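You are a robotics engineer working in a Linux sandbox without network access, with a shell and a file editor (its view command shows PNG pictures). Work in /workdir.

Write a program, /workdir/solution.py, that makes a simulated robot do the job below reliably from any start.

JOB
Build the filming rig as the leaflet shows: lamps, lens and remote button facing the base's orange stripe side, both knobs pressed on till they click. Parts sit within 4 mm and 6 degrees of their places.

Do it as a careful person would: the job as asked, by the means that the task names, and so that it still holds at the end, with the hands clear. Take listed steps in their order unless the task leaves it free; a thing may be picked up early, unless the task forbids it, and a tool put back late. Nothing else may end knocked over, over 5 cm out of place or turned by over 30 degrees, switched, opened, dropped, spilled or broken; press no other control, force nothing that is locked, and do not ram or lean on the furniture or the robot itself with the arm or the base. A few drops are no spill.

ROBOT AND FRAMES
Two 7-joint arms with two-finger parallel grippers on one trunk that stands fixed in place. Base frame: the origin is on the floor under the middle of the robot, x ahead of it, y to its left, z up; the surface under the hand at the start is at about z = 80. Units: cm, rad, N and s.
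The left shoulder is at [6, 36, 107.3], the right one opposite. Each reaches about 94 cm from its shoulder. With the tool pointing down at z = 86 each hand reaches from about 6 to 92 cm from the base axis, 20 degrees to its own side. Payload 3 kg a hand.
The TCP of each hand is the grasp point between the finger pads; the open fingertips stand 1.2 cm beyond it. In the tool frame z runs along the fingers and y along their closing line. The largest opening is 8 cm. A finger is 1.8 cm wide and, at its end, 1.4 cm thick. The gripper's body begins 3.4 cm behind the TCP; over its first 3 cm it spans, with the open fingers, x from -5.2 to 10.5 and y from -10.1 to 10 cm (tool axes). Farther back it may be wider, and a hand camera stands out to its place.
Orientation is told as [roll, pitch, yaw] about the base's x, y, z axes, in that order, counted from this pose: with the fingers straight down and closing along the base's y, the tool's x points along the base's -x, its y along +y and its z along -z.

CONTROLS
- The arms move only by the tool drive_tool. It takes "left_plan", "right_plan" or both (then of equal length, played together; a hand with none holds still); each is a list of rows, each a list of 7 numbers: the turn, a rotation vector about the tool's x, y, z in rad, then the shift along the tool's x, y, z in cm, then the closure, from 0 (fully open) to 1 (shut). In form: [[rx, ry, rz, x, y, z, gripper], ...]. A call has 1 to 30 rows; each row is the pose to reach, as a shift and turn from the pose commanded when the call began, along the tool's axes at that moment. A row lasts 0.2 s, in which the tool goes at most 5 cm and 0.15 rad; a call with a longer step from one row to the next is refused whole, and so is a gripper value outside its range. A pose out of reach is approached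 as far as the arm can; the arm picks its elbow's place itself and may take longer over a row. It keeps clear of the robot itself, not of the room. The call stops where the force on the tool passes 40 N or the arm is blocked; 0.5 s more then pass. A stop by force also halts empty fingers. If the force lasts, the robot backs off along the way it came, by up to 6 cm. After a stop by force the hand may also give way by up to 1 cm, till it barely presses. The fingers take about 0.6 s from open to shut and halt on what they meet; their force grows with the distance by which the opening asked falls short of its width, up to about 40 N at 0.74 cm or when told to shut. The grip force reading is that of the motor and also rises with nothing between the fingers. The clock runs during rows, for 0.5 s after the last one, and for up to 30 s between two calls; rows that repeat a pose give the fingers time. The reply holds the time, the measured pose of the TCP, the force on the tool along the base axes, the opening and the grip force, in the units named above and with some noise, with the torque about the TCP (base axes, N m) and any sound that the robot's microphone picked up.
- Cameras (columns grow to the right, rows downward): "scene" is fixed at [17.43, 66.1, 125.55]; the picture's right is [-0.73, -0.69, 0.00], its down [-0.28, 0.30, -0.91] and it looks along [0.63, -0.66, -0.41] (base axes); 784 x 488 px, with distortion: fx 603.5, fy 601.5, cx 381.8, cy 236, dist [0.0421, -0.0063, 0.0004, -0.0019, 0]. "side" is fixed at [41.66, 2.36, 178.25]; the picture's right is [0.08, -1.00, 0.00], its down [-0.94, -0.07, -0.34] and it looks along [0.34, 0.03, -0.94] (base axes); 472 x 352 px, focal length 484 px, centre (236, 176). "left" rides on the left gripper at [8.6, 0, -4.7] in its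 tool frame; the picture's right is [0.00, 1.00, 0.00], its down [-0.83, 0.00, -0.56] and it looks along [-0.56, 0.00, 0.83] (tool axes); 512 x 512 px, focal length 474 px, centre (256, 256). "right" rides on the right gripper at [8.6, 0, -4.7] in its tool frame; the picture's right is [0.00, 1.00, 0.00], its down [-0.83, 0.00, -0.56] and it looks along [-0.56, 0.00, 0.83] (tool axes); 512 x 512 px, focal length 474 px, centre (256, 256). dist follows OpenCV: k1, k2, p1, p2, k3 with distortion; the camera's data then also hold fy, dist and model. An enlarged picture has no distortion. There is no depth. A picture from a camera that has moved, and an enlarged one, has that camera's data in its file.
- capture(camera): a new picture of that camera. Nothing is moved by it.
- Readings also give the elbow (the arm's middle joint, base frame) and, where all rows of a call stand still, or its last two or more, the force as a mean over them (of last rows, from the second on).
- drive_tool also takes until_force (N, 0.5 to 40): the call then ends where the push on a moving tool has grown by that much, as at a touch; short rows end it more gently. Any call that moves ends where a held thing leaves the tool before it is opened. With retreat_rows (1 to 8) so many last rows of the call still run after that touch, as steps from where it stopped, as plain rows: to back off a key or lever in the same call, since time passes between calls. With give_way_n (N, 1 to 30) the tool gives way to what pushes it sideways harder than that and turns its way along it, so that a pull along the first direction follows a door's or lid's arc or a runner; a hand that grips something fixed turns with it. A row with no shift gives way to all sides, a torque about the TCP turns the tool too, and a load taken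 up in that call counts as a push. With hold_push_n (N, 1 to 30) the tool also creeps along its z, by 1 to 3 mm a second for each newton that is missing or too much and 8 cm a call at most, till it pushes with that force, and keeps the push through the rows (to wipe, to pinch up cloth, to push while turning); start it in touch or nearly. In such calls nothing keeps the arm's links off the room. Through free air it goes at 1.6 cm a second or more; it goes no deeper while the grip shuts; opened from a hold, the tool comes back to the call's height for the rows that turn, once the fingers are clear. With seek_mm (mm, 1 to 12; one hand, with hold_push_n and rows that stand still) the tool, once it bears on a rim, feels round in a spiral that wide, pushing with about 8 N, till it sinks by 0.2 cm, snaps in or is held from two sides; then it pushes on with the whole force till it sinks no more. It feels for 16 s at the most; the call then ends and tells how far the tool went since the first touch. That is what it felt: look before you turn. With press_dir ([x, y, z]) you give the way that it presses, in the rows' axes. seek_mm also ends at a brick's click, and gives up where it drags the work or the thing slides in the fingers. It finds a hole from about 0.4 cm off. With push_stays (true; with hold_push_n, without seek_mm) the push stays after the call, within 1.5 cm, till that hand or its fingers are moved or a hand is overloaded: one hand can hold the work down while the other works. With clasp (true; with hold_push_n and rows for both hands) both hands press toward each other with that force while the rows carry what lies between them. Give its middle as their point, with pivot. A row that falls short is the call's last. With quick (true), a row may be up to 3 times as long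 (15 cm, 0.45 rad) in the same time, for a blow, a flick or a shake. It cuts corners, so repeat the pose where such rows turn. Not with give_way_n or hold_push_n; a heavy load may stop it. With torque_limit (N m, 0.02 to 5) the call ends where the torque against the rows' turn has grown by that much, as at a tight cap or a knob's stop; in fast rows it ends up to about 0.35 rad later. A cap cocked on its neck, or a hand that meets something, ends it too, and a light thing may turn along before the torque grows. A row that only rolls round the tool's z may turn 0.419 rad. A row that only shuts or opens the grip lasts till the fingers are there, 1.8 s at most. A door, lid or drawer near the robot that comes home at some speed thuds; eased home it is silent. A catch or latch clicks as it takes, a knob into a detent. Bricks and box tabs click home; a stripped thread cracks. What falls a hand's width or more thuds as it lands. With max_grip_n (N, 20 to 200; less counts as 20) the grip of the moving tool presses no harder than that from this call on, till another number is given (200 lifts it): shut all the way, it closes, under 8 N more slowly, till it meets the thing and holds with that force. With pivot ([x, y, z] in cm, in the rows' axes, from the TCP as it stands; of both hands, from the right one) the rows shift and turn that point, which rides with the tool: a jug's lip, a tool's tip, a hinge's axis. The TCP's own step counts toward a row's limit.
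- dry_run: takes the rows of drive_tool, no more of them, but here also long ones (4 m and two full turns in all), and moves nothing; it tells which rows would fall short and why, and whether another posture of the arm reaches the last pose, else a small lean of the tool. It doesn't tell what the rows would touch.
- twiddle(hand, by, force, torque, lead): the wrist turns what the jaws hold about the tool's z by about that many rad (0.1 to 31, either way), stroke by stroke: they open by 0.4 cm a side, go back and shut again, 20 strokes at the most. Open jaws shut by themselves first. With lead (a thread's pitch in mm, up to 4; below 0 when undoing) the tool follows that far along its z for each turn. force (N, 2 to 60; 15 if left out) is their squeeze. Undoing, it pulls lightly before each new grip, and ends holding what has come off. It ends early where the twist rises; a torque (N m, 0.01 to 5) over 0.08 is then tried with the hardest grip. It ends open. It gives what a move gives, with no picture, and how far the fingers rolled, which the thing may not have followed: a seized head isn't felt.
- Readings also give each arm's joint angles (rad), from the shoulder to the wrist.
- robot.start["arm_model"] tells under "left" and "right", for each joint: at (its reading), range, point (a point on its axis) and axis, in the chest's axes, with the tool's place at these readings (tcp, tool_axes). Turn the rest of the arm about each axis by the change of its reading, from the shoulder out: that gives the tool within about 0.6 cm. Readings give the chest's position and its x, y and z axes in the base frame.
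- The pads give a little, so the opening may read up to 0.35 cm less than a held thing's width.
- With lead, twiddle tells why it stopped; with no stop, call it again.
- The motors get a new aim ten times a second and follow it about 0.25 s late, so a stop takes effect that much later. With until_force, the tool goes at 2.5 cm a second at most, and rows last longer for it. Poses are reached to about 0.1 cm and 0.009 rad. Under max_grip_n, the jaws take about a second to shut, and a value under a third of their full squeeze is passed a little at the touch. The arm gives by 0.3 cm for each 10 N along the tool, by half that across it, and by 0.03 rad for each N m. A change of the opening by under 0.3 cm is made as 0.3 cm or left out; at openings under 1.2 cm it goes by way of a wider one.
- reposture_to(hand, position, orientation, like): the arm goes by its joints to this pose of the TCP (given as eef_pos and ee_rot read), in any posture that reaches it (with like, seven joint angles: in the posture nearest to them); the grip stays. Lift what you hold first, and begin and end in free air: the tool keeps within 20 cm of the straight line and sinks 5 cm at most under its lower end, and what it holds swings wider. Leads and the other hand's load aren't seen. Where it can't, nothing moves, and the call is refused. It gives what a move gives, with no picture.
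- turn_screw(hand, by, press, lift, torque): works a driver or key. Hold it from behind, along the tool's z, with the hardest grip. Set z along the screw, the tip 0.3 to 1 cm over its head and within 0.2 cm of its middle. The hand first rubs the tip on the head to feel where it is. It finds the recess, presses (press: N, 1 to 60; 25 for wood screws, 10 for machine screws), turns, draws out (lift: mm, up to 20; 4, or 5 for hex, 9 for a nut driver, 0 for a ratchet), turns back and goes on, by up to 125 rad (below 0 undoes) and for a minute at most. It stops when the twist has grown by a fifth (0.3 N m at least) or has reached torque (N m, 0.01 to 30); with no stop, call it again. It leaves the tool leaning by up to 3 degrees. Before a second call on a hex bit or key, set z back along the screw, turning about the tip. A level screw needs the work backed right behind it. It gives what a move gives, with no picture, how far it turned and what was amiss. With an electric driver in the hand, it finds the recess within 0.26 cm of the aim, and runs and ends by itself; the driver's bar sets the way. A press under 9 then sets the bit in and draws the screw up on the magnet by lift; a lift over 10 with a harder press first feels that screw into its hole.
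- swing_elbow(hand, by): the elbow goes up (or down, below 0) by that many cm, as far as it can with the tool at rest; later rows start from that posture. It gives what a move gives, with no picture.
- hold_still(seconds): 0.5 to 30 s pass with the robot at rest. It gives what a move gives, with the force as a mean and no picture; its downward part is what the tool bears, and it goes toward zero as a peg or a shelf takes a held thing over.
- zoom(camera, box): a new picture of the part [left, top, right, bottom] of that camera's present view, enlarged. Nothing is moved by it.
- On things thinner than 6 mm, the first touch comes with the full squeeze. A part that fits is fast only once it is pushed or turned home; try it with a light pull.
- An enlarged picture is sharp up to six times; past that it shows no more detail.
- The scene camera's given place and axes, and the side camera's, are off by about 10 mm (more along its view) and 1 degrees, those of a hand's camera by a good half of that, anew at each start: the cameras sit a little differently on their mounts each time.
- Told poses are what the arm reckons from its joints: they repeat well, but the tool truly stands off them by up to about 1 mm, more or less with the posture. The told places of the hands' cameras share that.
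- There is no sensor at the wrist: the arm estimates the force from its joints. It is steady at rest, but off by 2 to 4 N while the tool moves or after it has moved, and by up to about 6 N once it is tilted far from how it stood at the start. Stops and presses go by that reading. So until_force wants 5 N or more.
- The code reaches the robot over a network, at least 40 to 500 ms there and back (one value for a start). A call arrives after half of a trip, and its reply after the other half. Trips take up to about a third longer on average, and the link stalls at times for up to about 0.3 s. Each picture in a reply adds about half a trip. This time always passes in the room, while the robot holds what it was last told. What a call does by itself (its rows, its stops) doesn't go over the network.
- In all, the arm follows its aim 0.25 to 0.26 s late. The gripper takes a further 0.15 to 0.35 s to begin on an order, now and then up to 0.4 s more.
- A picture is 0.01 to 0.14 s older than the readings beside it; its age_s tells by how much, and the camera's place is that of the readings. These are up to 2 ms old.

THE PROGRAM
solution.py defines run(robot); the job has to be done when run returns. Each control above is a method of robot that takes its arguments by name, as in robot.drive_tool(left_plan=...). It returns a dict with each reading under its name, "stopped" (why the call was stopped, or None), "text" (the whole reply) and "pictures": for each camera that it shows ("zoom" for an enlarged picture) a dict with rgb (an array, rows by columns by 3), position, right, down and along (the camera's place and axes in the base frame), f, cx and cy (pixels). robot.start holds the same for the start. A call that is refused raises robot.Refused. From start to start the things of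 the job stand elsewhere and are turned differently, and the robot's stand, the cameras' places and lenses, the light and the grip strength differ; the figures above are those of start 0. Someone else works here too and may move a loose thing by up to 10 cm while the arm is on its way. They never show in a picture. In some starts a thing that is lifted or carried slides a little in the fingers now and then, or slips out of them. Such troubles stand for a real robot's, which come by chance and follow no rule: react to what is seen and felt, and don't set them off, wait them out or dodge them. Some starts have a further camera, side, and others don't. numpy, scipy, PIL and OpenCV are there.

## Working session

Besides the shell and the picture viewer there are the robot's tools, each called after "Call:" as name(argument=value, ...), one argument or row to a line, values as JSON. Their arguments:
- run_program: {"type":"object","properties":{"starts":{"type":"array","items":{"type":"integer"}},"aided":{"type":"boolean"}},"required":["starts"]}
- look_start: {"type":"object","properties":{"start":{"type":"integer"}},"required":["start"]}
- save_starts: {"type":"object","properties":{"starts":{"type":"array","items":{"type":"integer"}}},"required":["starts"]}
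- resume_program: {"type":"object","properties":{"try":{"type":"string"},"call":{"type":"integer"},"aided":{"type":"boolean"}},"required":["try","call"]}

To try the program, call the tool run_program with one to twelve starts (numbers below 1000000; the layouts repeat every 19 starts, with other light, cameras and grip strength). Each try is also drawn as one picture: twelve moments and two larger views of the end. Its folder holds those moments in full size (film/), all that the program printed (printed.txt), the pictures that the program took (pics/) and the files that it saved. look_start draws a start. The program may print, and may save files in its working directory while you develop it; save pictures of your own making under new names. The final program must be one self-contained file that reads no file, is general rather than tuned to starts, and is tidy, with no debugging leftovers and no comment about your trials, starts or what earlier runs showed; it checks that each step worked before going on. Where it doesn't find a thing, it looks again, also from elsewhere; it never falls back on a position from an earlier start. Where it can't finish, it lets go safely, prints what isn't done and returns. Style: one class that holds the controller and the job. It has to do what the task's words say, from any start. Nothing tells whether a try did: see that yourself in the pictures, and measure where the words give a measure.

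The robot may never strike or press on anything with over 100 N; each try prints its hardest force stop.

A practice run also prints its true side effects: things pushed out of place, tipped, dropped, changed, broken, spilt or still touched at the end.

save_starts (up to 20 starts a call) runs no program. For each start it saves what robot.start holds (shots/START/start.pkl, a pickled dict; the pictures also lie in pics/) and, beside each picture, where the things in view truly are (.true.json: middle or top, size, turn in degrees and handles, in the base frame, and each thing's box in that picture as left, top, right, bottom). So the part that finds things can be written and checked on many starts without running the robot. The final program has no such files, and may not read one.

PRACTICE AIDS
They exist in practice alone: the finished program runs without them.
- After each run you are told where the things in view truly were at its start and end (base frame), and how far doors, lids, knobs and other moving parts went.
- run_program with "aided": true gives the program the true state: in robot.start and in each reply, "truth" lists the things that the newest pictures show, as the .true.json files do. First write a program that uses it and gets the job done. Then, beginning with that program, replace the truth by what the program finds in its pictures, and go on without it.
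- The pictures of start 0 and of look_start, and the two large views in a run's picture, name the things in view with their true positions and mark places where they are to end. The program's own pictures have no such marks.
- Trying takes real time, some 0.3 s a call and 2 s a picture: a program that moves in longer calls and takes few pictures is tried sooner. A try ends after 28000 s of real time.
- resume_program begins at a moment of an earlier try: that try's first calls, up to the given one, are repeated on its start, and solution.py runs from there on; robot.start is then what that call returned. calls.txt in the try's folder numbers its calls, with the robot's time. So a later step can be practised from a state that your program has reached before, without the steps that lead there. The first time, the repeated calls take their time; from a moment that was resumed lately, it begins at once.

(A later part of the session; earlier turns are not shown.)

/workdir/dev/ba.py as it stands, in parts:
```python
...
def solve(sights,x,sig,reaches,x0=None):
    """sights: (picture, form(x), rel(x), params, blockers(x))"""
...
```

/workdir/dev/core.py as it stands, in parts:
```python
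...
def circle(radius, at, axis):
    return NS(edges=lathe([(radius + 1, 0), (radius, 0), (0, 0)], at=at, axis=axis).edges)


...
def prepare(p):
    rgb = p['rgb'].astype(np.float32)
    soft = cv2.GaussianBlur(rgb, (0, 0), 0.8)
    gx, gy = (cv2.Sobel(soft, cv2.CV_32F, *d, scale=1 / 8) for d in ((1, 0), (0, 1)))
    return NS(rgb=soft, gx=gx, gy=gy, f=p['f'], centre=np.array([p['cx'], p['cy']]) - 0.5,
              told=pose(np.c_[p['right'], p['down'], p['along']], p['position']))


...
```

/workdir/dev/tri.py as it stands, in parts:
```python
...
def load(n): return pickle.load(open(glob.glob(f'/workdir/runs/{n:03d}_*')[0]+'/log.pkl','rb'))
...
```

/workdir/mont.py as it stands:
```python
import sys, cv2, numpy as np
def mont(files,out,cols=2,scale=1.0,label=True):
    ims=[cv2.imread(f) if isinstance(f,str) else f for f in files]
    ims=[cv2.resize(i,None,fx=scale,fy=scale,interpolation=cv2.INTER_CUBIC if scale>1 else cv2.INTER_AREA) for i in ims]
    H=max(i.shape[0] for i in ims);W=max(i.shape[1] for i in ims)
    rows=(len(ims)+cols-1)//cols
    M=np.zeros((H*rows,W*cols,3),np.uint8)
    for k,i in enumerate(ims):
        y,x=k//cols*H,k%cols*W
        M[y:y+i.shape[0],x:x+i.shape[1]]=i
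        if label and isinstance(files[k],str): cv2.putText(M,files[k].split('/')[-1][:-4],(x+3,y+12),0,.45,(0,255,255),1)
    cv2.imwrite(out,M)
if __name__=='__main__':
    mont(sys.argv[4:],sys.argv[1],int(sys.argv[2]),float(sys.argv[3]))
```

View /workdir/v/a.png

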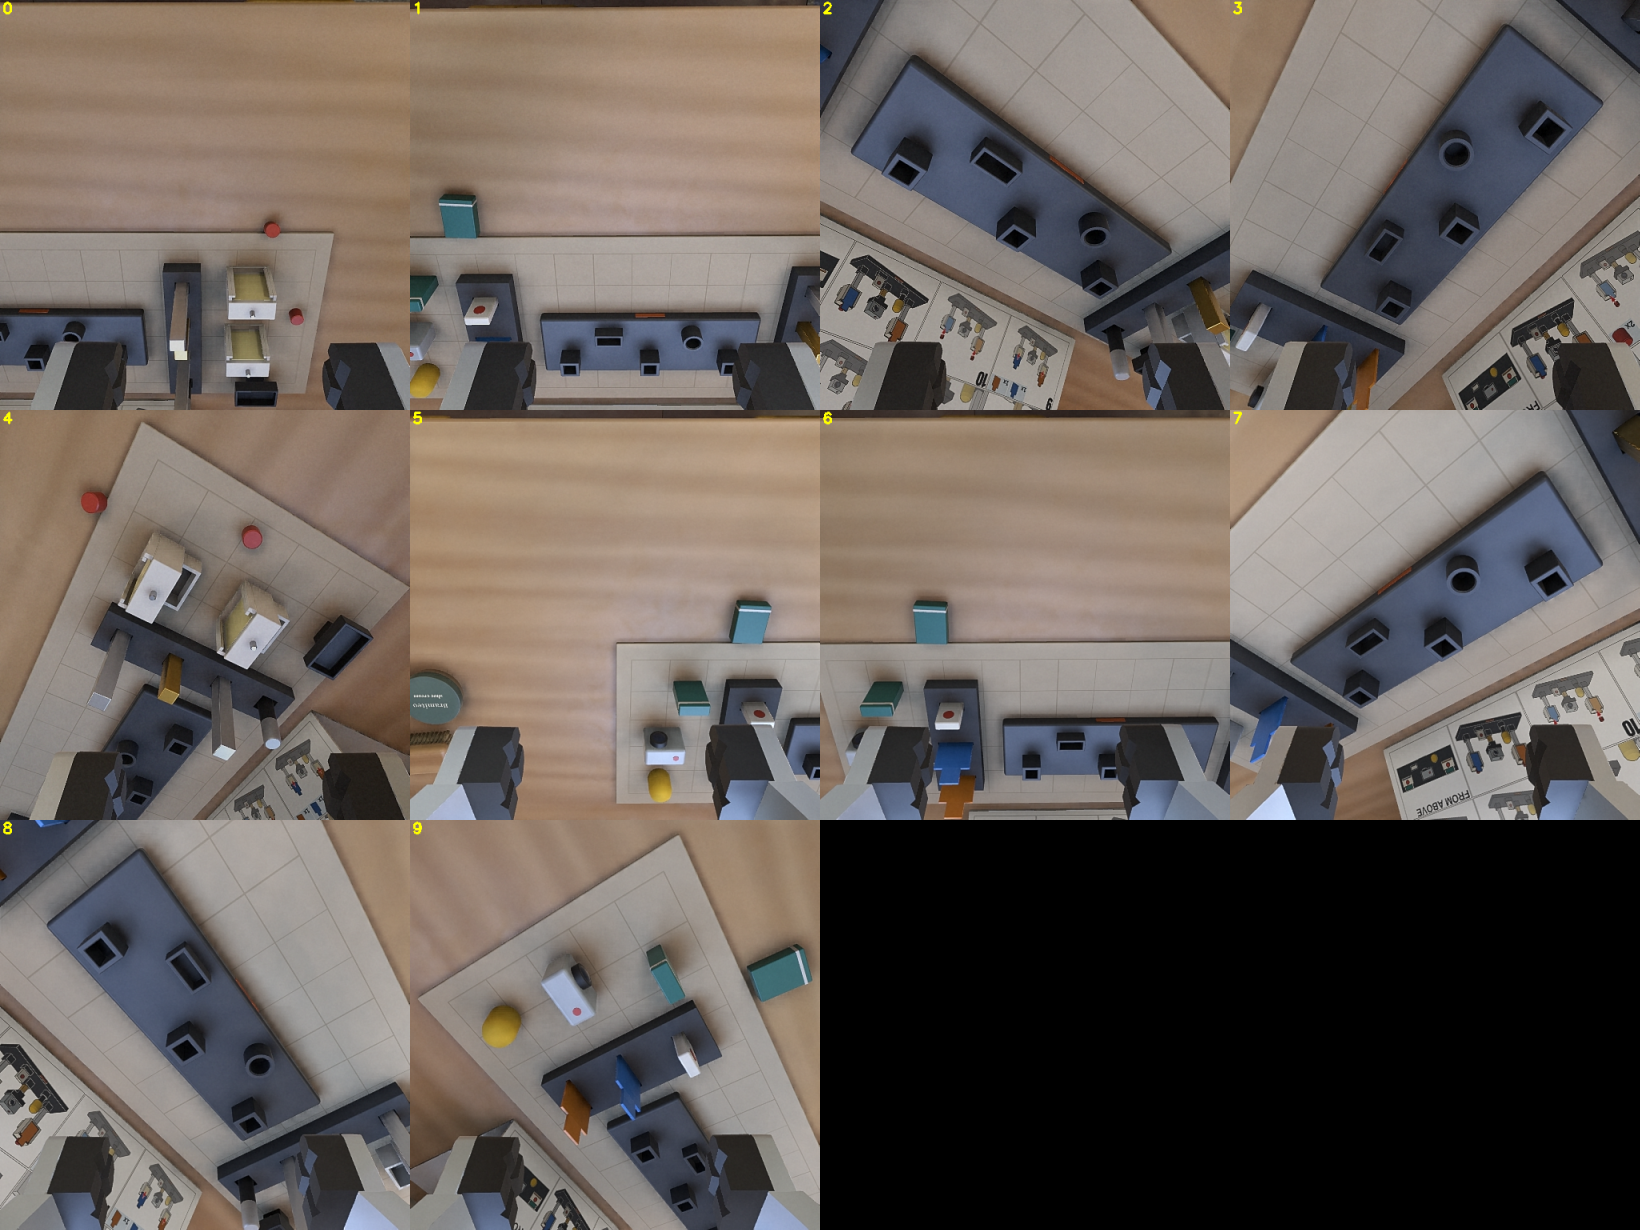

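View /workdir/v/b.png

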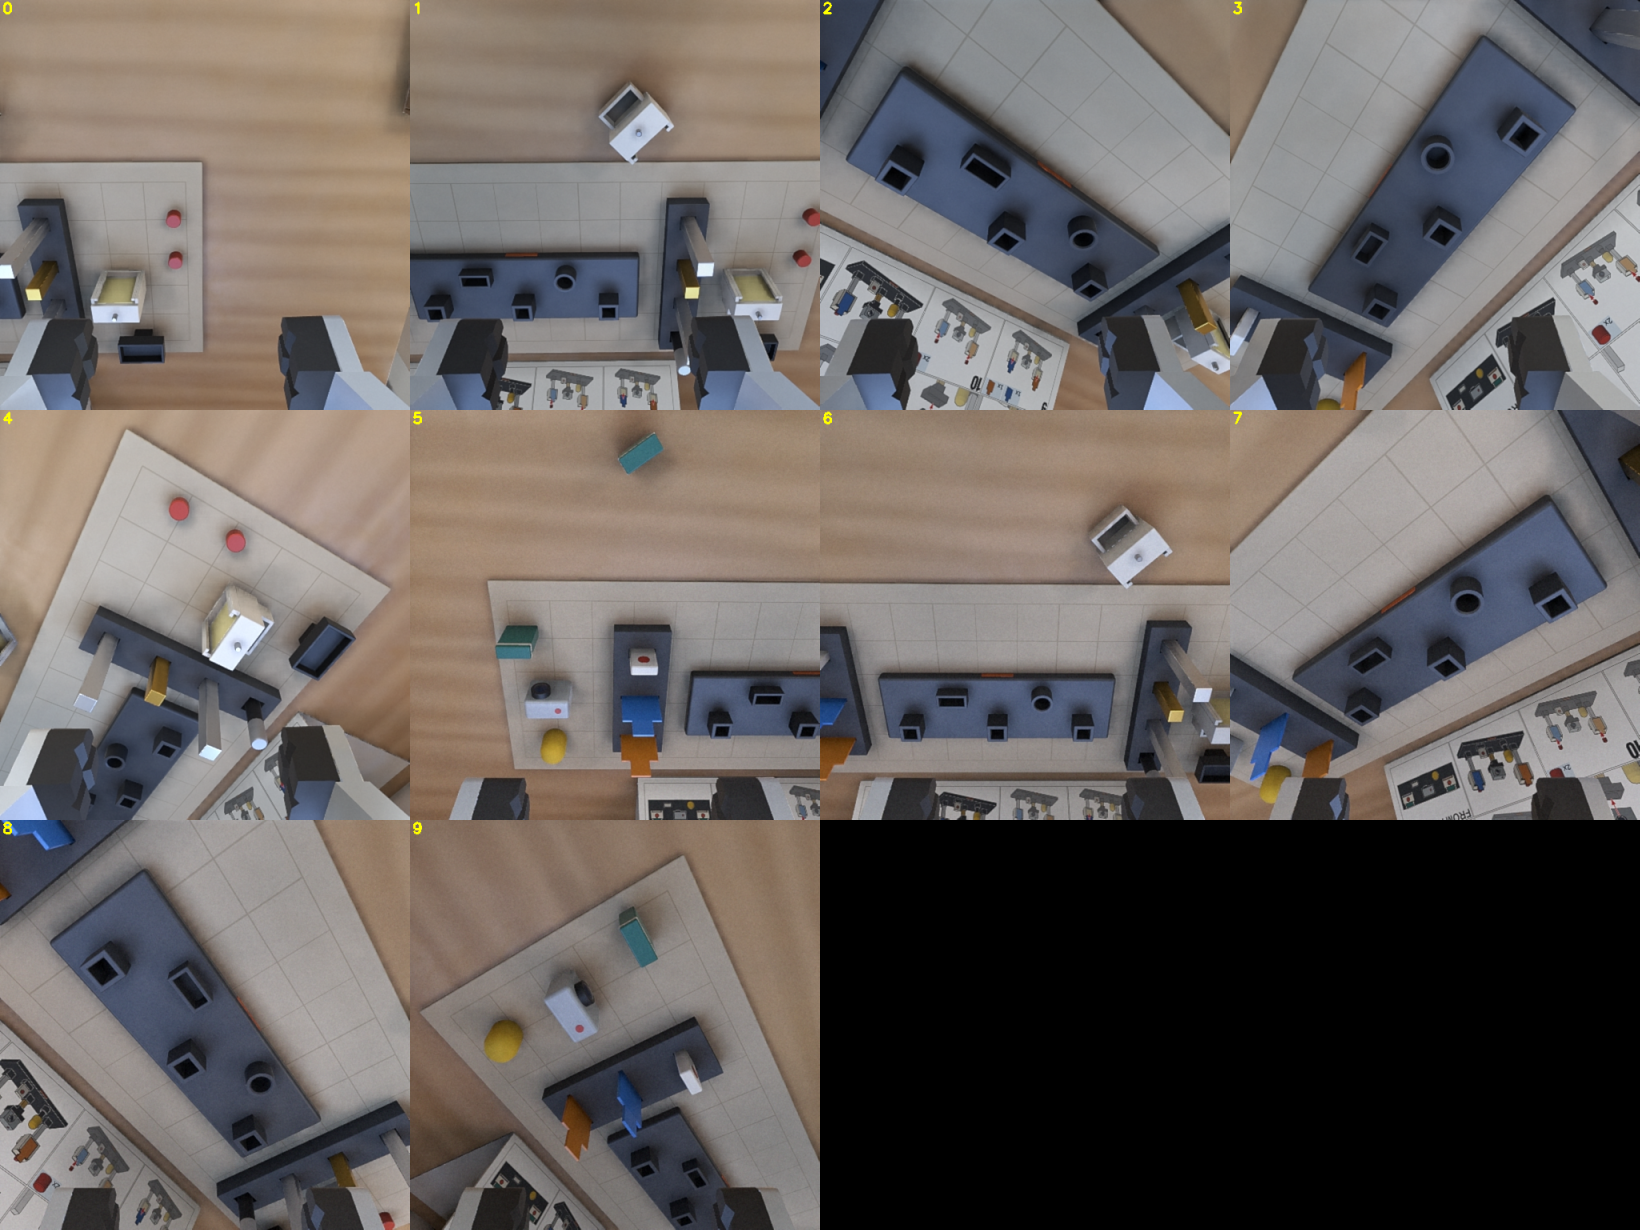

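```bash
cd /workdir; python3 - <<'E'
import pickle,cv2,numpy as np
from mont import mont
ims=[]
for s,i in((0,0),(0,5),(26,0),(37,0),(44,5),(74,0)):
    L=pickle.load(open(f'/workdir/runs/006_start{s}/log.pkl','rb'))
    im=L[i]['rgb'][362:,:,::-1].astype(float)
    ims.append((255*(im/255)**.7).astype(np.uint8))
mont(ims,'v/a.png',1,1.8)
E
```

```text
(no output)
```

View /workdir/v/a.png

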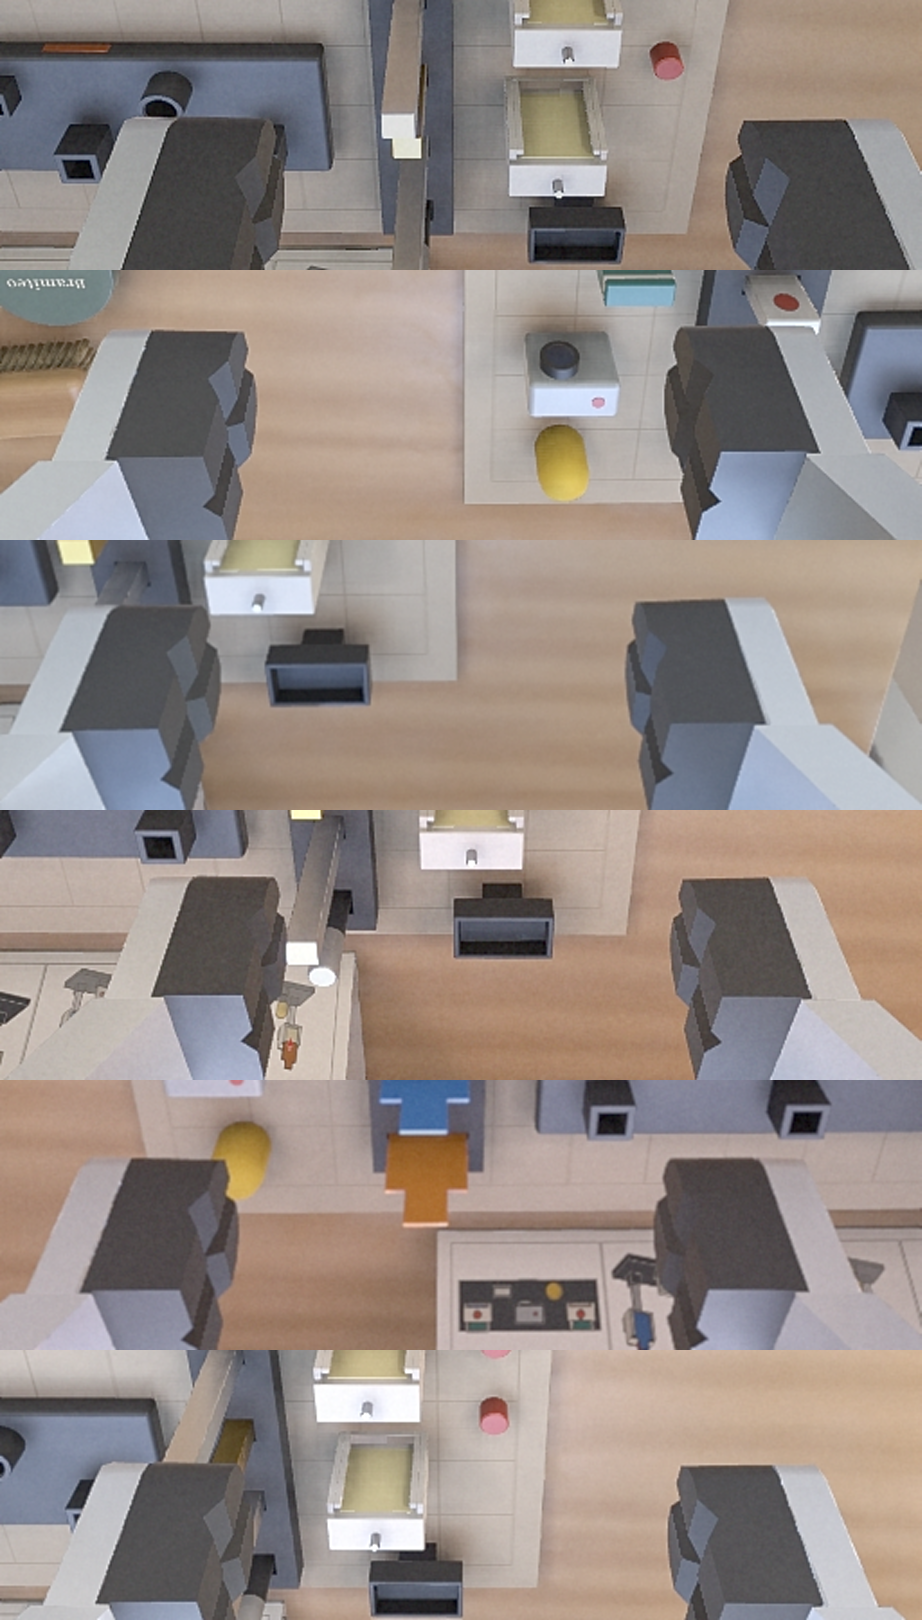

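```bash
mkdir -p /workdir/src; cd /workdir/src; cat > a_geometry.py <<'E'
"""Builds the filming rig with two arms, guided by the hand cameras.

Every part is known by its shape. Its pose is found by fitting that shape's edges and colours to pictures. A search
over grasps then picks a hand and a grip that reach both the part and its seat without touching anything else.
Units are cm, rad and N. A part's frame has its origin under its middle, z up, and its front toward -x.
"""
import itertools
from types import SimpleNamespace as Record

import cv2
import numpy as np
from scipy.optimize import least_squares
from scipy.spatial.transform import Rotation

X, Y, Z = np.eye(3)


# ---------------------------------------------------------------- geometry

def frame(rotation=np.eye(3), position=(0, 0, 0)):
    """A 4 x 4 pose, or a stack of them."""
    out = np.zeros(np.broadcast_shapes(np.shape(rotation)[:-2], np.shape(position)[:-1]) + (4, 4))
    out[..., :3, :3], out[..., :3, 3], out[..., 3, 3] = rotation, position, 1
    return out


def shift(vector):
    return frame(position=vector)


def turn(vector):
    vector = np.asarray(vector, float)
    return frame(Rotation.from_rotvec(vector.reshape(-1, 3)).as_matrix().reshape(vector.shape + (3,)))


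def inverse(pose):
    back = np.swapaxes(pose[..., :3, :3], -1, -2)
    return frame(back, -(back @ pose[..., :3, 3:])[..., 0])


def apply(pose, points):
    return points @ np.swapaxes(pose[..., :3, :3], -1, -2) + (pose[..., None, :3, 3] if pose.ndim > 2 else pose[:3, 3])


def nudge(pose, change):
    """Shifts a pose by change[:3] and turns it about its origin by change[3:], both along the outer axes."""
    return frame(turn(change[..., 3:6])[..., :3, :3] @ pose[..., :3, :3], pose[..., :3, 3] + change[..., :3])


def difference(pose, start):
    """The nudge that takes start to pose."""
    rotation = Rotation.from_matrix(pose[..., :3, :3] @ np.swapaxes(start[..., :3, :3], -1, -2))
    return np.concatenate([pose[..., :3, 3] - start[..., :3, 3], rotation.as_rotvec()], -1)


def doubt(position, rotation, lever=(0, 0, 0)):
    """The covariance of a nudge, from its deviations; lever leads from the centre of turning to the origin."""
    root = np.diag(np.r_[np.broadcast_to(position, 3), np.broadcast_to(rotation, 3)]).astype(float)
    root[:3, 3:] = np.cross(root[3:, 3:], lever).T
    return root @ root.T


def norm(v):
    return np.linalg.norm(v, axis=-1)


def unit(v):
    return v / (norm(v)[..., None] + 1e-12)


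def dot(a, b):
    return (a * b).sum(-1)


def between(a, b, step):
    """The middles of equal stretches from a to b, each about step long."""
    count = max(1, round(np.linalg.norm(np.subtract(b, a)) / step))
    return a + np.multiply.outer((np.arange(count) + 0.5) / count, np.subtract(b, a))


E
cat > b_shapes.py <<'E'
# ---------------------------------------------------------------- shapes
# A piece lists edge samples (point, tangent, the two faces' normals, bevel radius), flank samples of round pieces
# (point on the axis, axis, radius, outward slope, side), skin samples (point, normal, colour) and a solid box.

RED, TEAL, YELLOW, BLUE, ORANGE, GOLD, PALE, SILVER, DARK, SLATE, LEMON = range(11)


def extent(*spans):
    """Middle and half size of a box; each span is (from, to) or a half size about zero."""
    low, high = np.array([(-s, s) if np.isscalar(s) else sorted(s) for s in spans], float).T
    return (low + high) / 2, (high - low) / 2


def line(a, b, normal, other=None, bevel=0.0):
    rest = np.r_[unit(np.subtract(b, a)), normal, normal if other is None else other, bevel]
    return [np.r_[p, rest] for p in between(a, b, max(0.3, norm(np.subtract(b, a)) / 30))]


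def block(x, y, z, colour, bevel=0.04):
    middle, half = extent(x, y, z)
    inner, edges, skin = half - bevel, [], []
    for k, sign in itertools.product(range(3), (-1, 1)):
        along, a, b = np.roll(np.eye(3), -k, 0) * [[1], [sign], [1]]
        for side in (-b, b):
            centre = middle + (a + side) * inner
            edges += line(centre - along * inner, centre + along * inner, a, side, bevel)
        for p, q in itertools.product(*(between(-d * inner, d * inner, max(0.5, d @ half / 5)) for d in (along, b))):
            skin.append(np.r_[middle + a * half + p + q, a, colour])
    return Record(edges=edges, flanks=[], skin=skin, solids=[np.r_[middle, half]])


def outline(x, y, z, normal):
    """The rim of a square hole or the border of a flat mark; the span along normal is a single level."""
    middle, half = extent(x, y, z)
    a, b = np.diag(half)[half > 0]
    corners = middle + np.array([a + b, a - b, -a - b, b - a, a + b])
    edges = sum((line(p, q, normal) for p, q in zip(corners, corners[1:])), [])
    return Record(edges=edges, flanks=[], skin=[], solids=[])


def lathe(profile, colour, at=(0, 0, 0), axis=Z, smooth=False):
    """A solid of revolution; the (radius, height) profile runs from its foot to its top."""
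    profile = np.array([(0, profile[0][1]), *profile, (0, profile[-1][1])], float)
    normals = unit(np.diff(profile, axis=0))[:, ::-1] * [1, -1]
    count = int(np.clip(24 * profile[:, 0].max(), 12, 32))
    spokes = turn(np.outer(np.arange(count) * 2 * np.pi / count, axis))[:, :3, :3] @ Y
    edges, flanks, skin = [], [], []
    for (r, h), a, b in zip(profile[1:], normals, normals[1:]):
        edges += [np.r_[at + r * s + h * axis, np.cross(axis, s), a[0] * s + a[1] * axis, b[0] * s + b[1] * axis,
                        -1e-6 * smooth] for s in spokes]
    for a, b, n in zip(profile, profile[1:], normals):
        skin += [np.r_[at + r * s + h * axis, n[0] * s + n[1] * axis, colour]
                 for r, h in between(a, b, 0.6) for s in spokes[::2] if norm(b - a) > 0.25]
        if n[0] > 0.3:
            flanks += [np.r_[at + h * axis, axis, r, n, side] for r, h in between(a, b, 0.3) for side in (-1, 1)]
    low, high = profile[[0, -1], 1]
    half = np.where(axis, (high - low) / 2, profile[:, 0].max())
    return Record(edges=edges, flanks=flanks, skin=skin, solids=[np.r_[at + axis * (low + high) / 2, half]])


def disc(radius, colour, at, axis):
    """A round mark: a button, or the mouth of a round hole."""
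    return lathe([(radius, -0.02), (radius, 0.01)], colour, at, axis, smooth=True)


def shape(*pieces):
    """Joins pieces; each sample gets the number of the solid that it belongs to."""
    edges, flanks, skin, solids = [], [], [], []
    for piece in pieces:
        solids += piece.solids
        for rows, more in ((edges, piece.edges), (flanks, piece.flanks), (skin, piece.skin)):
            rows += [np.r_[row, len(solids) - 1] for row in more]
    edges, solids = np.array(edges), np.array(solids)
    low, high = (solids[:, :3] - solids[:, 3:]).min(0), (solids[:, :3] + solids[:, 3:]).max(0)
    return Record(edges=edges, flanks=np.reshape(flanks, (-1, 11)), skin=np.array(skin), solids=solids,
                  middle=(low + high) / 2, half=(high - low) / 2, aspects=None)


def level(z):
    return z, z


def fingertips(opening, P=Record(x=0.9, pad=0.95, shell=1.42, back=-0.65, bend=0.9, tip=1.1, tipx=0.7)):
    """The parts of the fingers that the hand's own camera sees, in the tool's frame."""
    pieces = []
    for side in (-1, 1):
        inside, seam, outside = side * (opening / 2 + np.array([0.25, P.pad, P.shell]))
        pad, shell = block(P.x, (inside, seam), (P.back, P.bend), DARK), block(P.x, (seam, outside), (P.back, P.bend), PALE)
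        pad.edges = line([P.x, seam, P.back], [P.x, seam, P.bend], X) + line([P.x, inside, P.back], [P.x, seam, P.back], X)
        pad.edges += line([P.tipx, inside, P.tip], [P.tipx, seam, P.tip], X)
        shell.edges = line([P.x, outside, P.back], [P.x, outside, P.bend - 0.3], X)
        pad.edges, shell.edges = ([e + np.r_[e[3:6] * k, np.zeros(10)] for e in p.edges for k in (-0.1, 0, 0.1)] for p in (pad, shell))
        pieces += [pad, shell]
    return shape(*pieces)


POST_SOCKETS = [(1.8, y) for y in (11, 0, -11)]
SHAPES = {
    'base': shape(
        block(5, 15, (0, 1.6), SLATE, 0.45), block((-5.02, -4.9), 2, (0.5, 1.17), ORANGE, 0),
        lathe([(1.35, 1.6), (1.35, 3.6)], SLATE, (-2.6, 5.6, 0)), disc(1.05, DARK, (-2.6, 5.6, 3.6), Z),
        block((-3.58, -1.62), (-7.5, -3.7), (1.5, 3.2), SLATE, 0.08),
        outline((-3.28, -1.92), (-7.18, -4.02), level(3.2), Z),
        *[piece for x, y in POST_SOCKETS for piece in (
            block((x - 1.3, x + 1.3), (y - 1.3, y + 1.3), (1.5, 4), SLATE, 0.1),
            outline((x - 0.857, x + 0.857), (y - 0.857, y + 0.857), level(4), Z))]),
    'narrow rack': shape(block(11.5, 2.4, (0, 2), SLATE)),
    'wide rack': shape(block(9.5, 3.4, (0, 2), SLATE)),
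    'microphone': shape(
        lathe([(0.9, 0), (0.9, 4.5)], DARK), lathe([(0.9, 4.5), (0.9, 6.9), (0.75, 7.3)], SILVER)),
    'remote': shape(block(0.6, 1.5, (0, 5.2), PALE, 0.2), disc(0.75, RED, (-0.63, 0, 3.8), -X)),
    'windshield': shape(
        lathe([(1.45, 0), (1.7, 0.4), (1.7, 2.8), (1.45, 3.6), (0.7, 4.1), (0.1, 4.2)], YELLOW, smooth=True),
        disc(1.05, DARK, (0, 0, 0), -Z)),
    'short post': shape(block(0.79, 0.79, (0, 7), GOLD)),
    'long post': shape(block(0.79, 0.79, (0, 11), SILVER)),
    'cradle': shape(
        block(1.8, 3.1, (1.9, 3.5), DARK, 0.07), outline(1.5, 2.8, level(3.5), Z),
        block(1.29, 1.29, (0, 2), DARK, 0.08), outline(0.85, 0.85, level(0), -Z)),
    'camera': shape(
        block(1.39, 2.69, (0, 4.6), PALE, 0.33), disc(0.4, RED, (0, 1.4, 4.65), Z),
        lathe([(1.18, 1.39), (1.18, 2.18)], DARK, (0, -0.8, 3), -X)),
    'lamp': shape(
        block(1.3, 2.8, (0, 6.2), PALE, 0.1), outline(0.85, 0.85, level(0), -Z),
        block((1.2, 3.35), 2.3, (0, 2.8), PALE), outline((1.3, 3.03), 1.95, level(2.8), Z),
        lathe([(0.3, 6.2), (0.3, 6.85), (0.2, 7)], SILVER, (0.1, 0, 0)),
        block((-2.05, -1.3), 2, (0, 0.45), PALE),
        *[block(x, side * np.array(y), (0, 5.8), PALE)
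          for side in (-1, 1) for x, y in (((-2.05, -1.3), (2.4, 2.8)), ((-2.05, -1.73), (2, 2.4)))]),
    'battery': shape(block(0.8, 1.9, (0, 5.2), TEAL, 0.16), block(0.81, 1.91, (4.4, 4.8), PALE, 0)),
    'orange filter': shape(block(0.15, 2.34, (0, 5.6), ORANGE), block(0.15, 1.2, (5.5, 7.8), ORANGE)),
    'blue filter': shape(block(0.15, 2.34, (0, 5.6), BLUE), block(0.15, 1.2, (5.5, 7.8), BLUE)),
    'knob': shape(lathe([(0.9, 0), (0.9, 1.4), (0.8, 1.5)], RED), disc(0.42, DARK, (0, 0, 0), -Z)),
}


def hidden(points, eye, solids):
    """For each point and each box (middle, half size): does the box hide the point from eye?"""
    ray = (eye - points)[:, None] + 1e-9
    middle, width = (solids[:, :3] - points[:, None]) / ray, np.abs(solids[:, 3:] / ray)
    enter, leave = (middle - width).max(2), (middle + width).min(2)
    return (leave - np.maximum(enter, 0) > 0.001) & (enter < 1)


def in_sight(form, eye, rows, weights):
    """The rows (point first, solid's number last) that weigh and that no other solid of the form hides."""
    rows, weights = rows[weights > 0.02], weights[weights > 0.02]
    clear = ~(hidden(rows[:, :3], eye, form.solids) & (rows[:, -1:] != np.arange(len(form.solids)))).any(1)
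    return np.c_[rows[clear, :-1], weights[clear]]


def edges_seen(form, eye):
    """Rows of point, tangent and weight for the outlines and creases that show from eye."""
    e, f = form.edges, form.flanks
    point, a, b, bevel = e[:, :3], e[:, 6:9], e[:, 9:12], e[:, 12]
    fa, fb = dot(eye - point, a) - bevel, dot(eye - point, b) - bevel
    border = fa * fb < 0
    normal = unit(np.where(border[:, None], a * np.abs(fb)[:, None] + b * np.abs(fa)[:, None], a + b))
    crease = (fa > 0) * (bevel >= 0) * np.where(dot(a, b) > 0.99, 1, 0.5) / (1 + (bevel / 0.07) ** 2)
    axis, (radius, outward, upward, side) = f[:, 3:6], f[:, 6:10].T[..., None]
    height = dot(eye - f[:, :3], axis)[:, None]
    across = eye - f[:, :3] - height * axis
    cos = (radius - upward * height / outward) / (norm(across)[:, None] + 1e-9)
    spoke = cos * unit(across) + side * np.sqrt(np.clip(1 - cos ** 2, 0, 1)) * np.cross(axis, unit(across))
    rows = np.r_[np.c_[point + normal * bevel[:, None], e[:, 3:6], e[:, -1]],
                 np.c_[f[:, :3] + spoke * radius, axis * outward - spoke * upward, f[:, -1]]]
    return in_sight(form, eye, rows, np.r_[np.where(border, 1, crease), np.abs(cos[:, 0]) < 0.95])


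def skin_seen(form, eye):
    """Rows of point, colour and weight for the faces that show from eye."""
    facing = dot(unit(eye - form.skin[:, :3]), form.skin[:, 3:6])
    return in_sight(form, eye, form.skin[:, [0, 1, 2, 6, 7]], facing * (facing > 0.2))


E
cat > c_vision.py <<'E'
# ---------------------------------------------------------------- vision

def picture_from(data):
    soft = cv2.GaussianBlur(data['rgb'].astype(np.float32), (0, 0), 0.8)
    tone = 100 * np.log(soft + 30)
    gx, gy = (cv2.Sobel(tone, cv2.CV_32F, *order, scale=1 / 8) for order in ((1, 0), (0, 1)))
    return Record(gx=gx, gy=gy, soft=soft, f=data['f'], centre=np.array([data['cx'], data['cy']]) - 0.5,
                  size=np.array(soft.shape[1::-1]), free=np.ones(soft.shape[:2], bool))


def project(picture, points):
    return points[..., :2] / np.maximum(points[..., 2:], 0.1) * picture.f + picture.centre


def lookup(picture, points):
    """Row and column of points in the camera's frame, and whether the picture shows that place."""
    pixels = project(picture, points)
    column, row = np.moveaxis(np.clip(pixels + 0.5, 0, picture.size - 1).astype(int), -1, 0)
    return row, column, picture.free[row, column]


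def steps_across(picture, points, tangents, reach):
    """Looks across projected edge samples, within reach (cm), for the strongest steps in brightness or colour."""
    pixels = project(picture, points)
    along = unit(project(picture, points + 0.01 * tangents) - pixels)
    normal, scale = along[:, ::-1] * [1, -1], picture.f / points[:, 2]
    span = int(np.clip(reach * np.median(scale), 3, 40)) + 1
    grid = pixels[:, None] + np.arange(-span, span + 1)[:, None] * normal[:, None]
    grids = [(grid + k * along[:, None]).astype(np.float32) for k in (-1.5, 0, 1.5)]
    gx, gy = (sum(cv2.remap(g, at, None, cv2.INTER_LINEAR) for at in grids) / 3 for g in (picture.gx, picture.gy))
    nx, ny = normal.T[:, :, None, None]
    step, aslant = norm(gx * nx + gy * ny), norm(gx * ny - gy * nx)
    before, middle, after = step[:, :-2], step[:, 1:-1], step[:, 2:]
    peak = np.maximum(middle - 2 * aslant[:, 1:-1] - 0.6, 0) * (middle > before) * (middle >= after)
    offset = np.arange(1 - span, span) + 0.5 * (before - after) / np.minimum(before - 2 * middle + after, -1e-6)
    best = np.argsort(-peak, 1)[:, :5]
    peak, offset = np.take_along_axis(peak, best, 1), np.take_along_axis(offset, best, 1)
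    return normal, scale, np.where(peak > 0, offset, 0) / scale[:, None], peak / (peak + 2)


def uncovered(picture, camera, points, others):
    """Which points (outer frame) does the picture show, given the things that may stand in between?"""
    clear = lookup(picture, apply(inverse(camera), points))[2]
    for other in others:
        local = inverse(other.pose)
        clear[clear] = ~hidden(apply(local, points[clear]), apply(local, camera[:3, 3]), other.form.solids).any(1)
    return clear


def fit(picture, camera, form, pose, prior, others=(), reaches=(0.3, 0.15, 0.08, 0.05)):
    """Draws pose onto the picture's edges, held by the prior's pose and covariance. None if too little shows."""
    stiffness = np.diag(np.r_[np.zeros(6), (norm(form.half) / 0.02) ** 2])
    stiffness[:6, :6] = np.linalg.inv(prior.cov)
    view = inverse(camera)
    for reach in reaches:
        rows = edges_seen(form, apply(inverse(pose), camera[:3, 3]))
        seen = uncovered(picture, camera, apply(pose, rows[:, :3]), others)
        if seen.sum() < 8:
            return None
        share, rows = rows[seen, 6].sum() / rows[:, 6].sum(), rows[seen]
        points = apply(view @ pose, rows[:, :3])
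        normal, scale, offsets, strengths = steps_across(
            picture, points, rows[:, 3:6] @ (view @ pose)[:3, :3].T, 1.5 * reach)
        push = np.c_[normal, -dot(normal, points[:, :2]) / points[:, 2]] @ view[:3, :3]
        arm, ray = rows[:, :3] @ pose[:3, :3].T, (rows[:, :3] - form.middle) @ pose[:3, :3].T
        slopes = np.c_[push, np.cross(arm, push), dot(ray, push)]
        strain, change, index = np.r_[difference(pose, prior.pose), 0], np.zeros(7), np.arange(len(rows))
        for tightness in (1, 0.85, 0.7, 0.6, 0.5):
            width = np.maximum(reach * tightness, 1.4 / scale)[:, None]
            votes = strengths / (1 + (2 * (offsets - (slopes @ change)[:, None]) / width) ** 2) ** 2
            best = votes.argmax(1)
            weights = votes[index, best] * rows[:, 6] / (0.03 ** 2 + (0.7 / scale) ** 2)
            information = slopes.T @ (slopes * weights[:, None]) + stiffness
            change = np.linalg.solve(information, slopes.T @ (weights * offsets[index, best]) - stiffness @ strain)
        pose = nudge(pose, change)
    misses = (offsets - (slopes @ change)[:, None]) / np.maximum(0.06, 1.3 / scale)[:, None]
    edge = np.average((np.minimum(2 * strengths, 1) / (1 + misses ** 4)).max(1), weights=rows[:, 6])
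    strain = difference(pose, prior.pose)
    return Record(pose=pose, cov=np.linalg.inv(information)[:6, :6], edge=edge, share=share,
                  surprise=strain @ stiffness[:6, :6] @ strain)


E
cat > ../dev/vt.py <<'E'
import sys,pickle,glob,time
sys.path.insert(0,'/workdir')
src=''.join(open(f).read() for f in sorted(glob.glob('/workdir/src/[a-c]_*.py')))
exec(compile(src,'src','exec'),globals())
from mont import mont
np.set_printoptions(precision=3,suppress=True,linewidth=170)
CAM0=frame(np.array([[0,1,0],[-.8264,0,-.563],[-.563,0,.8264]]).T,[8.6,0,-4.7])
STARTS=[0,26,37,44,74,88,99,116]
def load(s,run=6):
    L=pickle.load(open(f'/workdir/runs/{run:03d}_start{s}/log.pkl','rb'));out=[]
    for d in L:
        p=picture_from(d);p.raw=d['rgb'];p.hand=d['cam'];p.opening=d['width'].get(p.hand)
        p.told=frame(np.c_[d['right'],d['down'],d['along']],d['position']);p.tool=p.told@inverse(CAM0);p.tool_r=d['tool'].get(p.hand)
        p.free[:3]=p.free[-3:]=False;p.free[:,:3]=p.free[:,-3:]=False
        out.append(p)
    return out,L[0].get('truth0')
def draw(p,camera,items,z=1,others=()):
    im=cv2.resize(p.raw[...,::-1],None,fx=z,fy=z,interpolation=cv2.INTER_CUBIC).copy()
    for form,pose in items:
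        r=edges_seen(form,apply(inverse(pose),camera[:3,3]));P=apply(pose,r[:,:3]);ok=uncovered(p,camera,P,[o for o in others if o.pose is not pose])
        for u,w in zip(project(p,apply(inverse(camera),P[ok])),r[ok,6]): cv2.circle(im,tuple(((u+.5)*z*16-8).astype(int)),12,(0,255,0) if w>.6 else (255,0,255),-1,cv2.LINE_AA,4)
    return im
E
cd ..; cat > dev/t1.py <<'E'
from vt import *
HE={}
for s in STARTS:
    P,tr=load(s);B=shift(np.array(tr[0]['centre'])-[0,0,2])
    if s==0: print(difference(P[0].tool,P[0].tool_r), np.linalg.det(P[0].told[:3,:3]),P[0].told)
    obs=[]
    for i in (2,3,7,8):
        p=P[i];best=None
        for k in range(25):
            g=nudge(B,np.r_[np.random.randn(3)*[.5,.5,.7],0,0,0])
            r=fit(p,p.told,SHAPES['base'],g,Record(pose=B,cov=doubt(2,.02)),reaches=(.8,.5,.3,.15,.08))
            if best is None or r.edge>best.edge: best=r
        obs.append((p,best))
    print(s,[round(o[1].edge,2) for o in obs])
    for h in('left','right'):
        def res(x):
            C=nudge(CAM0,x);out=[x/[1,1,1,.01,.01,.01]]
            for p,r in obs:
                if p.hand==h: out.append(np.linalg.solve(np.linalg.cholesky(r.cov+doubt(.04,.001)),difference(p.tool@C@inverse(p.told)@r.pose,B)))
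            return np.concatenate(out)
        o=least_squares(res,np.zeros(6));print('  ',h,o.x,round(2*o.cost,1),np.sqrt(np.diag(np.linalg.inv(o.jac.T@o.jac))));HE[s,h]=nudge(CAM0,o.x)
pickle.dump(HE,open('he6.pkl','wb'))
E
cd dev; time OMP_NUM_THREADS=1 python3 t1.py
```

```text
[ 0.073  0.048  0.087 -0.001  0.002 -0.   ] 1.0000347499839999 [[ -0.002   0.895   0.446  35.69 ]
 [  1.      0.002   0.     29.04 ]
 [ -0.001   0.446  -0.895 121.28 ]
 [  0.      0.      0.      1.   ]]
0 [np.float64(0.89), np.float64(0.84), np.float64(0.86), np.float64(0.82)]
   left [-0.106 -0.446  0.394  0.005 -0.01   0.003] 14.0 [0.048 0.055 0.049 0.001 0.001 0.001]
   right [-0.097 -0.109 -0.532 -0.01  -0.001 -0.001] 4.4 [0.051 0.057 0.052 0.001 0.001 0.001]
26 [np.float64(0.84), np.float64(0.54), np.float64(0.85), np.float64(0.81)]
   left [-0.521 -0.066 -0.923 -0.022  0.02   0.001] 167.8 [0.054 0.064 0.056 0.002 0.002 0.001]
   right [ 0.872 -0.318  0.139 -0.009  0.011 -0.009] 15.9 [0.05  0.057 0.052 0.001 0.001 0.001]
37 [np.float64(0.87), np.float64(0.84), np.float64(0.87), np.float64(0.8)]
   left [ 0.595 -0.114 -0.9    0.003 -0.007  0.003] 9.0 [0.05  0.058 0.052 0.001 0.001 0.001]
   right [-0.707  0.343  1.218 -0.004 -0.     0.003] 10.9 [0.049 0.055 0.05  0.001 0.001 0.001]
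44 [np.float64(0.8), np.float64(0.76), np.float64(0.85), np.float64(0.8)]
   left [-0.189  0.181  0.263 -0.005 -0.002 -0.01 ] 47.8 [0.051 0.06  0.053 0.001 0.001 0.001]
   right [-0.029  0.096 -0.166 -0.005 -0.003 -0.008] 2.0 [0.051 0.058 0.053 0.001 0.001 0.001]
74 [np.float64(0.88), np.float64(0.84), np.float64(0.86), np.float64(0.79)]
   left [ 0.269  0.081 -0.102  0.002 -0.002 -0.001] 20.5 [0.049 0.057 0.051 0.001 0.001 0.001]
   right [-0.661  0.24   0.534 -0.012 -0.011  0.016] 10.0 [0.05  0.056 0.051 0.001 0.001 0.001]
88 [np.float64(0.84), np.float64(0.54), np.float64(0.87), np.float64(0.78)]
   left [ 0.407 -0.176  0.254  0.007  0.003  0.004] 115.5 [0.05  0.061 0.055 0.001 0.001 0.001]
   right [-0.317  0.214  0.206 -0.008 -0.008 -0.009] 55.8 [0.051 0.058 0.052 0.001 0.001 0.001]
99 [np.float64(0.87), np.float64(0.8), np.float64(0.9), np.float64(0.8)]
   left [-0.989  0.404  0.695 -0.007  0.006 -0.009] 89.0 [0.049 0.056 0.049 0.001 0.001 0.001]
   right [-1.226  0.407  0.28   0.012  0.013 -0.002] 64.4 [0.05  0.057 0.05  0.001 0.001 0.001]
116 [np.float64(0.85), np.float64(0.82), np.float64(0.84), np.float64(0.77)]
   left [ 1.264 -0.379 -1.181  0.008  0.002 -0.003] 13.1 [0.052 0.061 0.053 0.001 0.001 0.001]
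   right [-0.388 -0.074  1.137 -0.001  0.013 -0.003] 9.6 [0.05  0.057 0.051 0.001 0.001 0.001]
real	0m32.965s
user	0m32.276s
sys	0m0.432s
```

```bash
cd /workdir/dev; cat > t2.py <<'E'
from vt import *
D=[]
for s in STARTS[:3]:
    P,tr=load(s)
    for p in P: D.append(difference(inverse(p.tool_r)@p.told,CAM0))
D=np.array(D);print(D[:20]);print(D.mean(0),D.std(0))
L=pickle.load(open(f'/workdir/runs/006_start0/log.pkl','rb'));print({k:L[2][k] for k in('position','right','down','along')})
st=pickle.load(open('/workdir/shots/0/start.pkl','rb'));print(st.keys());print({k:v for k,v in st['pictures']['left'].items() if k!='rgb'},st['left_eef_pos'],st['left_ee_rot'])
import json;print(st['arm_model']['left'])
E
python3 t2.py; tail -5 ../runs/006_start0/calls.txt
```

```text
[[-0.071  0.056 -0.114  0.001  0.002  0.   ]
 [-0.044  0.011 -0.038  0.001 -0.001  0.   ]
 [-0.067  0.012  0.003  0.001 -0.001  0.001]
 [-0.022  0.062 -0.05  -0.001  0.001 -0.001]
 [ 0.049  0.059 -0.036  0.     0.002 -0.002]
 [ 0.041  0.04  -0.103 -0.    -0.    -0.   ]
 [ 0.     0.04  -0.115  0.001  0.001  0.   ]
 [ 0.057  0.052 -0.09  -0.    -0.001  0.001]
 [-0.013 -0.001 -0.139  0.001  0.001  0.   ]
 [ 0.037  0.04  -0.091  0.001  0.002  0.002]
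 [-0.015  0.056 -0.109  0.003  0.001 -0.001]
 [-0.043  0.105 -0.052  0.003  0.002 -0.001]
 [-0.062  0.039 -0.063  0.002  0.003 -0.001]
 [ 0.012  0.093 -0.063  0.002 -0.    -0.001]
 [ 0.005  0.046 -0.057  0.001 -0.    -0.001]
 [ 0.041  0.085 -0.119  0.003  0.001  0.   ]
 [ 0.079  0.04  -0.088  0.003  0.002 -0.001]
 [ 0.081 -0.007 -0.135  0.003 -0.001 -0.002]
 [ 0.043  0.053 -0.164  0.001  0.002 -0.001]
 [ 0.049  0.042 -0.111  0.002  0.005  0.001]]
[-0.013  0.011 -0.089  0.001  0.001 -0.001] [0.055 0.057 0.039 0.001 0.001 0.001]
{'position': array([ 59.98,  -9.54, 108.51]), 'right': array([-0.647,  0.762,  0.002]), 'down': array([0.589, 0.499, 0.635]), 'along': array([ 0.483,  0.412, -0.772])}
dict_keys(['stopped', 'text', 'time_s', 'left_eef_pos', 'left_ee_rot', 'left_contact_force', 'left_torque', 'left_grip_width', 'left_gripper_force', 'left_joint angles', 'left_elbow', 'right_eef_pos', 'right_ee_rot', 'right_contact_force', 'right_torque', 'right_grip_width', 'right_gripper_force', 'right_joint angles', 'right_elbow', 'chest position', 'chest axes', 'pictures', 'arm_model'])
{'position': array([ 49.48,  36.94, 117.42]), 'right': array([ 0.   ,  1.   , -0.001]), 'down': array([0.826, 0.001, 0.564]), 'along': array([ 0.564, -0.001, -0.826]), 'f': 473.9, 'cx': 256.0, 'cy': 256.0, 'age_s': 0.046} [58.01, 36.89, 112.68] [0.0, -0.002, 0.0]
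{'at': [-0.01257, -0.11938, -0.00471, 2.06263, 0.00017, 1.1973, -0.01763], 'range': [[-2.86234, 2.86234], [-1.72788, 1.72788], [-2.86234, 2.86234], [0.10472, 3.03687], [-2.86234, 2.86234], [-0.57596, 3.12414], [-3.64774, 2.07694]], 'point': [[6.0, 36.0, 0.0], [6.0, 36.0, 0.0], [2.24, 35.95, 31.38], [10.43, 36.1, 32.36], [49.19, 36.76, 26.07], [49.19, 36.76, 26.07], [58.0, 36.91, 15.38]], 'axis': [[0.0, 0.0, -1.0], [-0.0126, 0.9999, 0.0], [0.1191, 0.0015, -0.9929], [-0.0173, 0.9999, -0.0006], [-0.9313, -0.0159, 0.3639], [-0.0174, 0.9999, -0.0007], [-0.001, 0.0007, 1.0]], 'slides': [False, False, False, False, False, False, False], 'tcp': [58.01, 36.9, 5.38], 'tool_axes': [[-1.0, 0.0002, -0.001], [0.0002, 1.0, -0.0007], [0.001, -0.0007, -1.0]]}
18 23.3 s zoom
19 26.3 s drive_tool
20 26.4 s zoom
21 28.5 s drive_tool
22 28.6 s zoom
```

```bash
cd /workdir/dev; cat > t3.py <<'E'
from vt import *
ims=[]
for s,i in((0,4),(26,9),(44,4),(88,0),(99,1),(116,9)):
    P,tr=load(s);p=P[i]
    g=np.hypot(p.gx,p.gy);k=g.argmax(2)[...,None];gx,gy=(np.take_along_axis(a,k,2)[...,0] for a in(p.gx,p.gy))
    print(np.median(g.max(2)),np.percentile(g.max(2),25))
    e=cv2.Canny((gx*100).astype(np.int16),(gy*100).astype(np.int16),170,260,L2gradient=True)
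    im=p.raw[...,::-1].copy();im[e>0]=(0,255,0);ims.append(im)
mont(ims,'../v/a.png',3,1)
E
python3 t3.py
```

```text
0.966089 0.5871266
1.0492272 0.679298
0.7332516 0.39439118
0.937297 0.63905346
0.58425415 0.3407894
0.6468369 0.34295565
```

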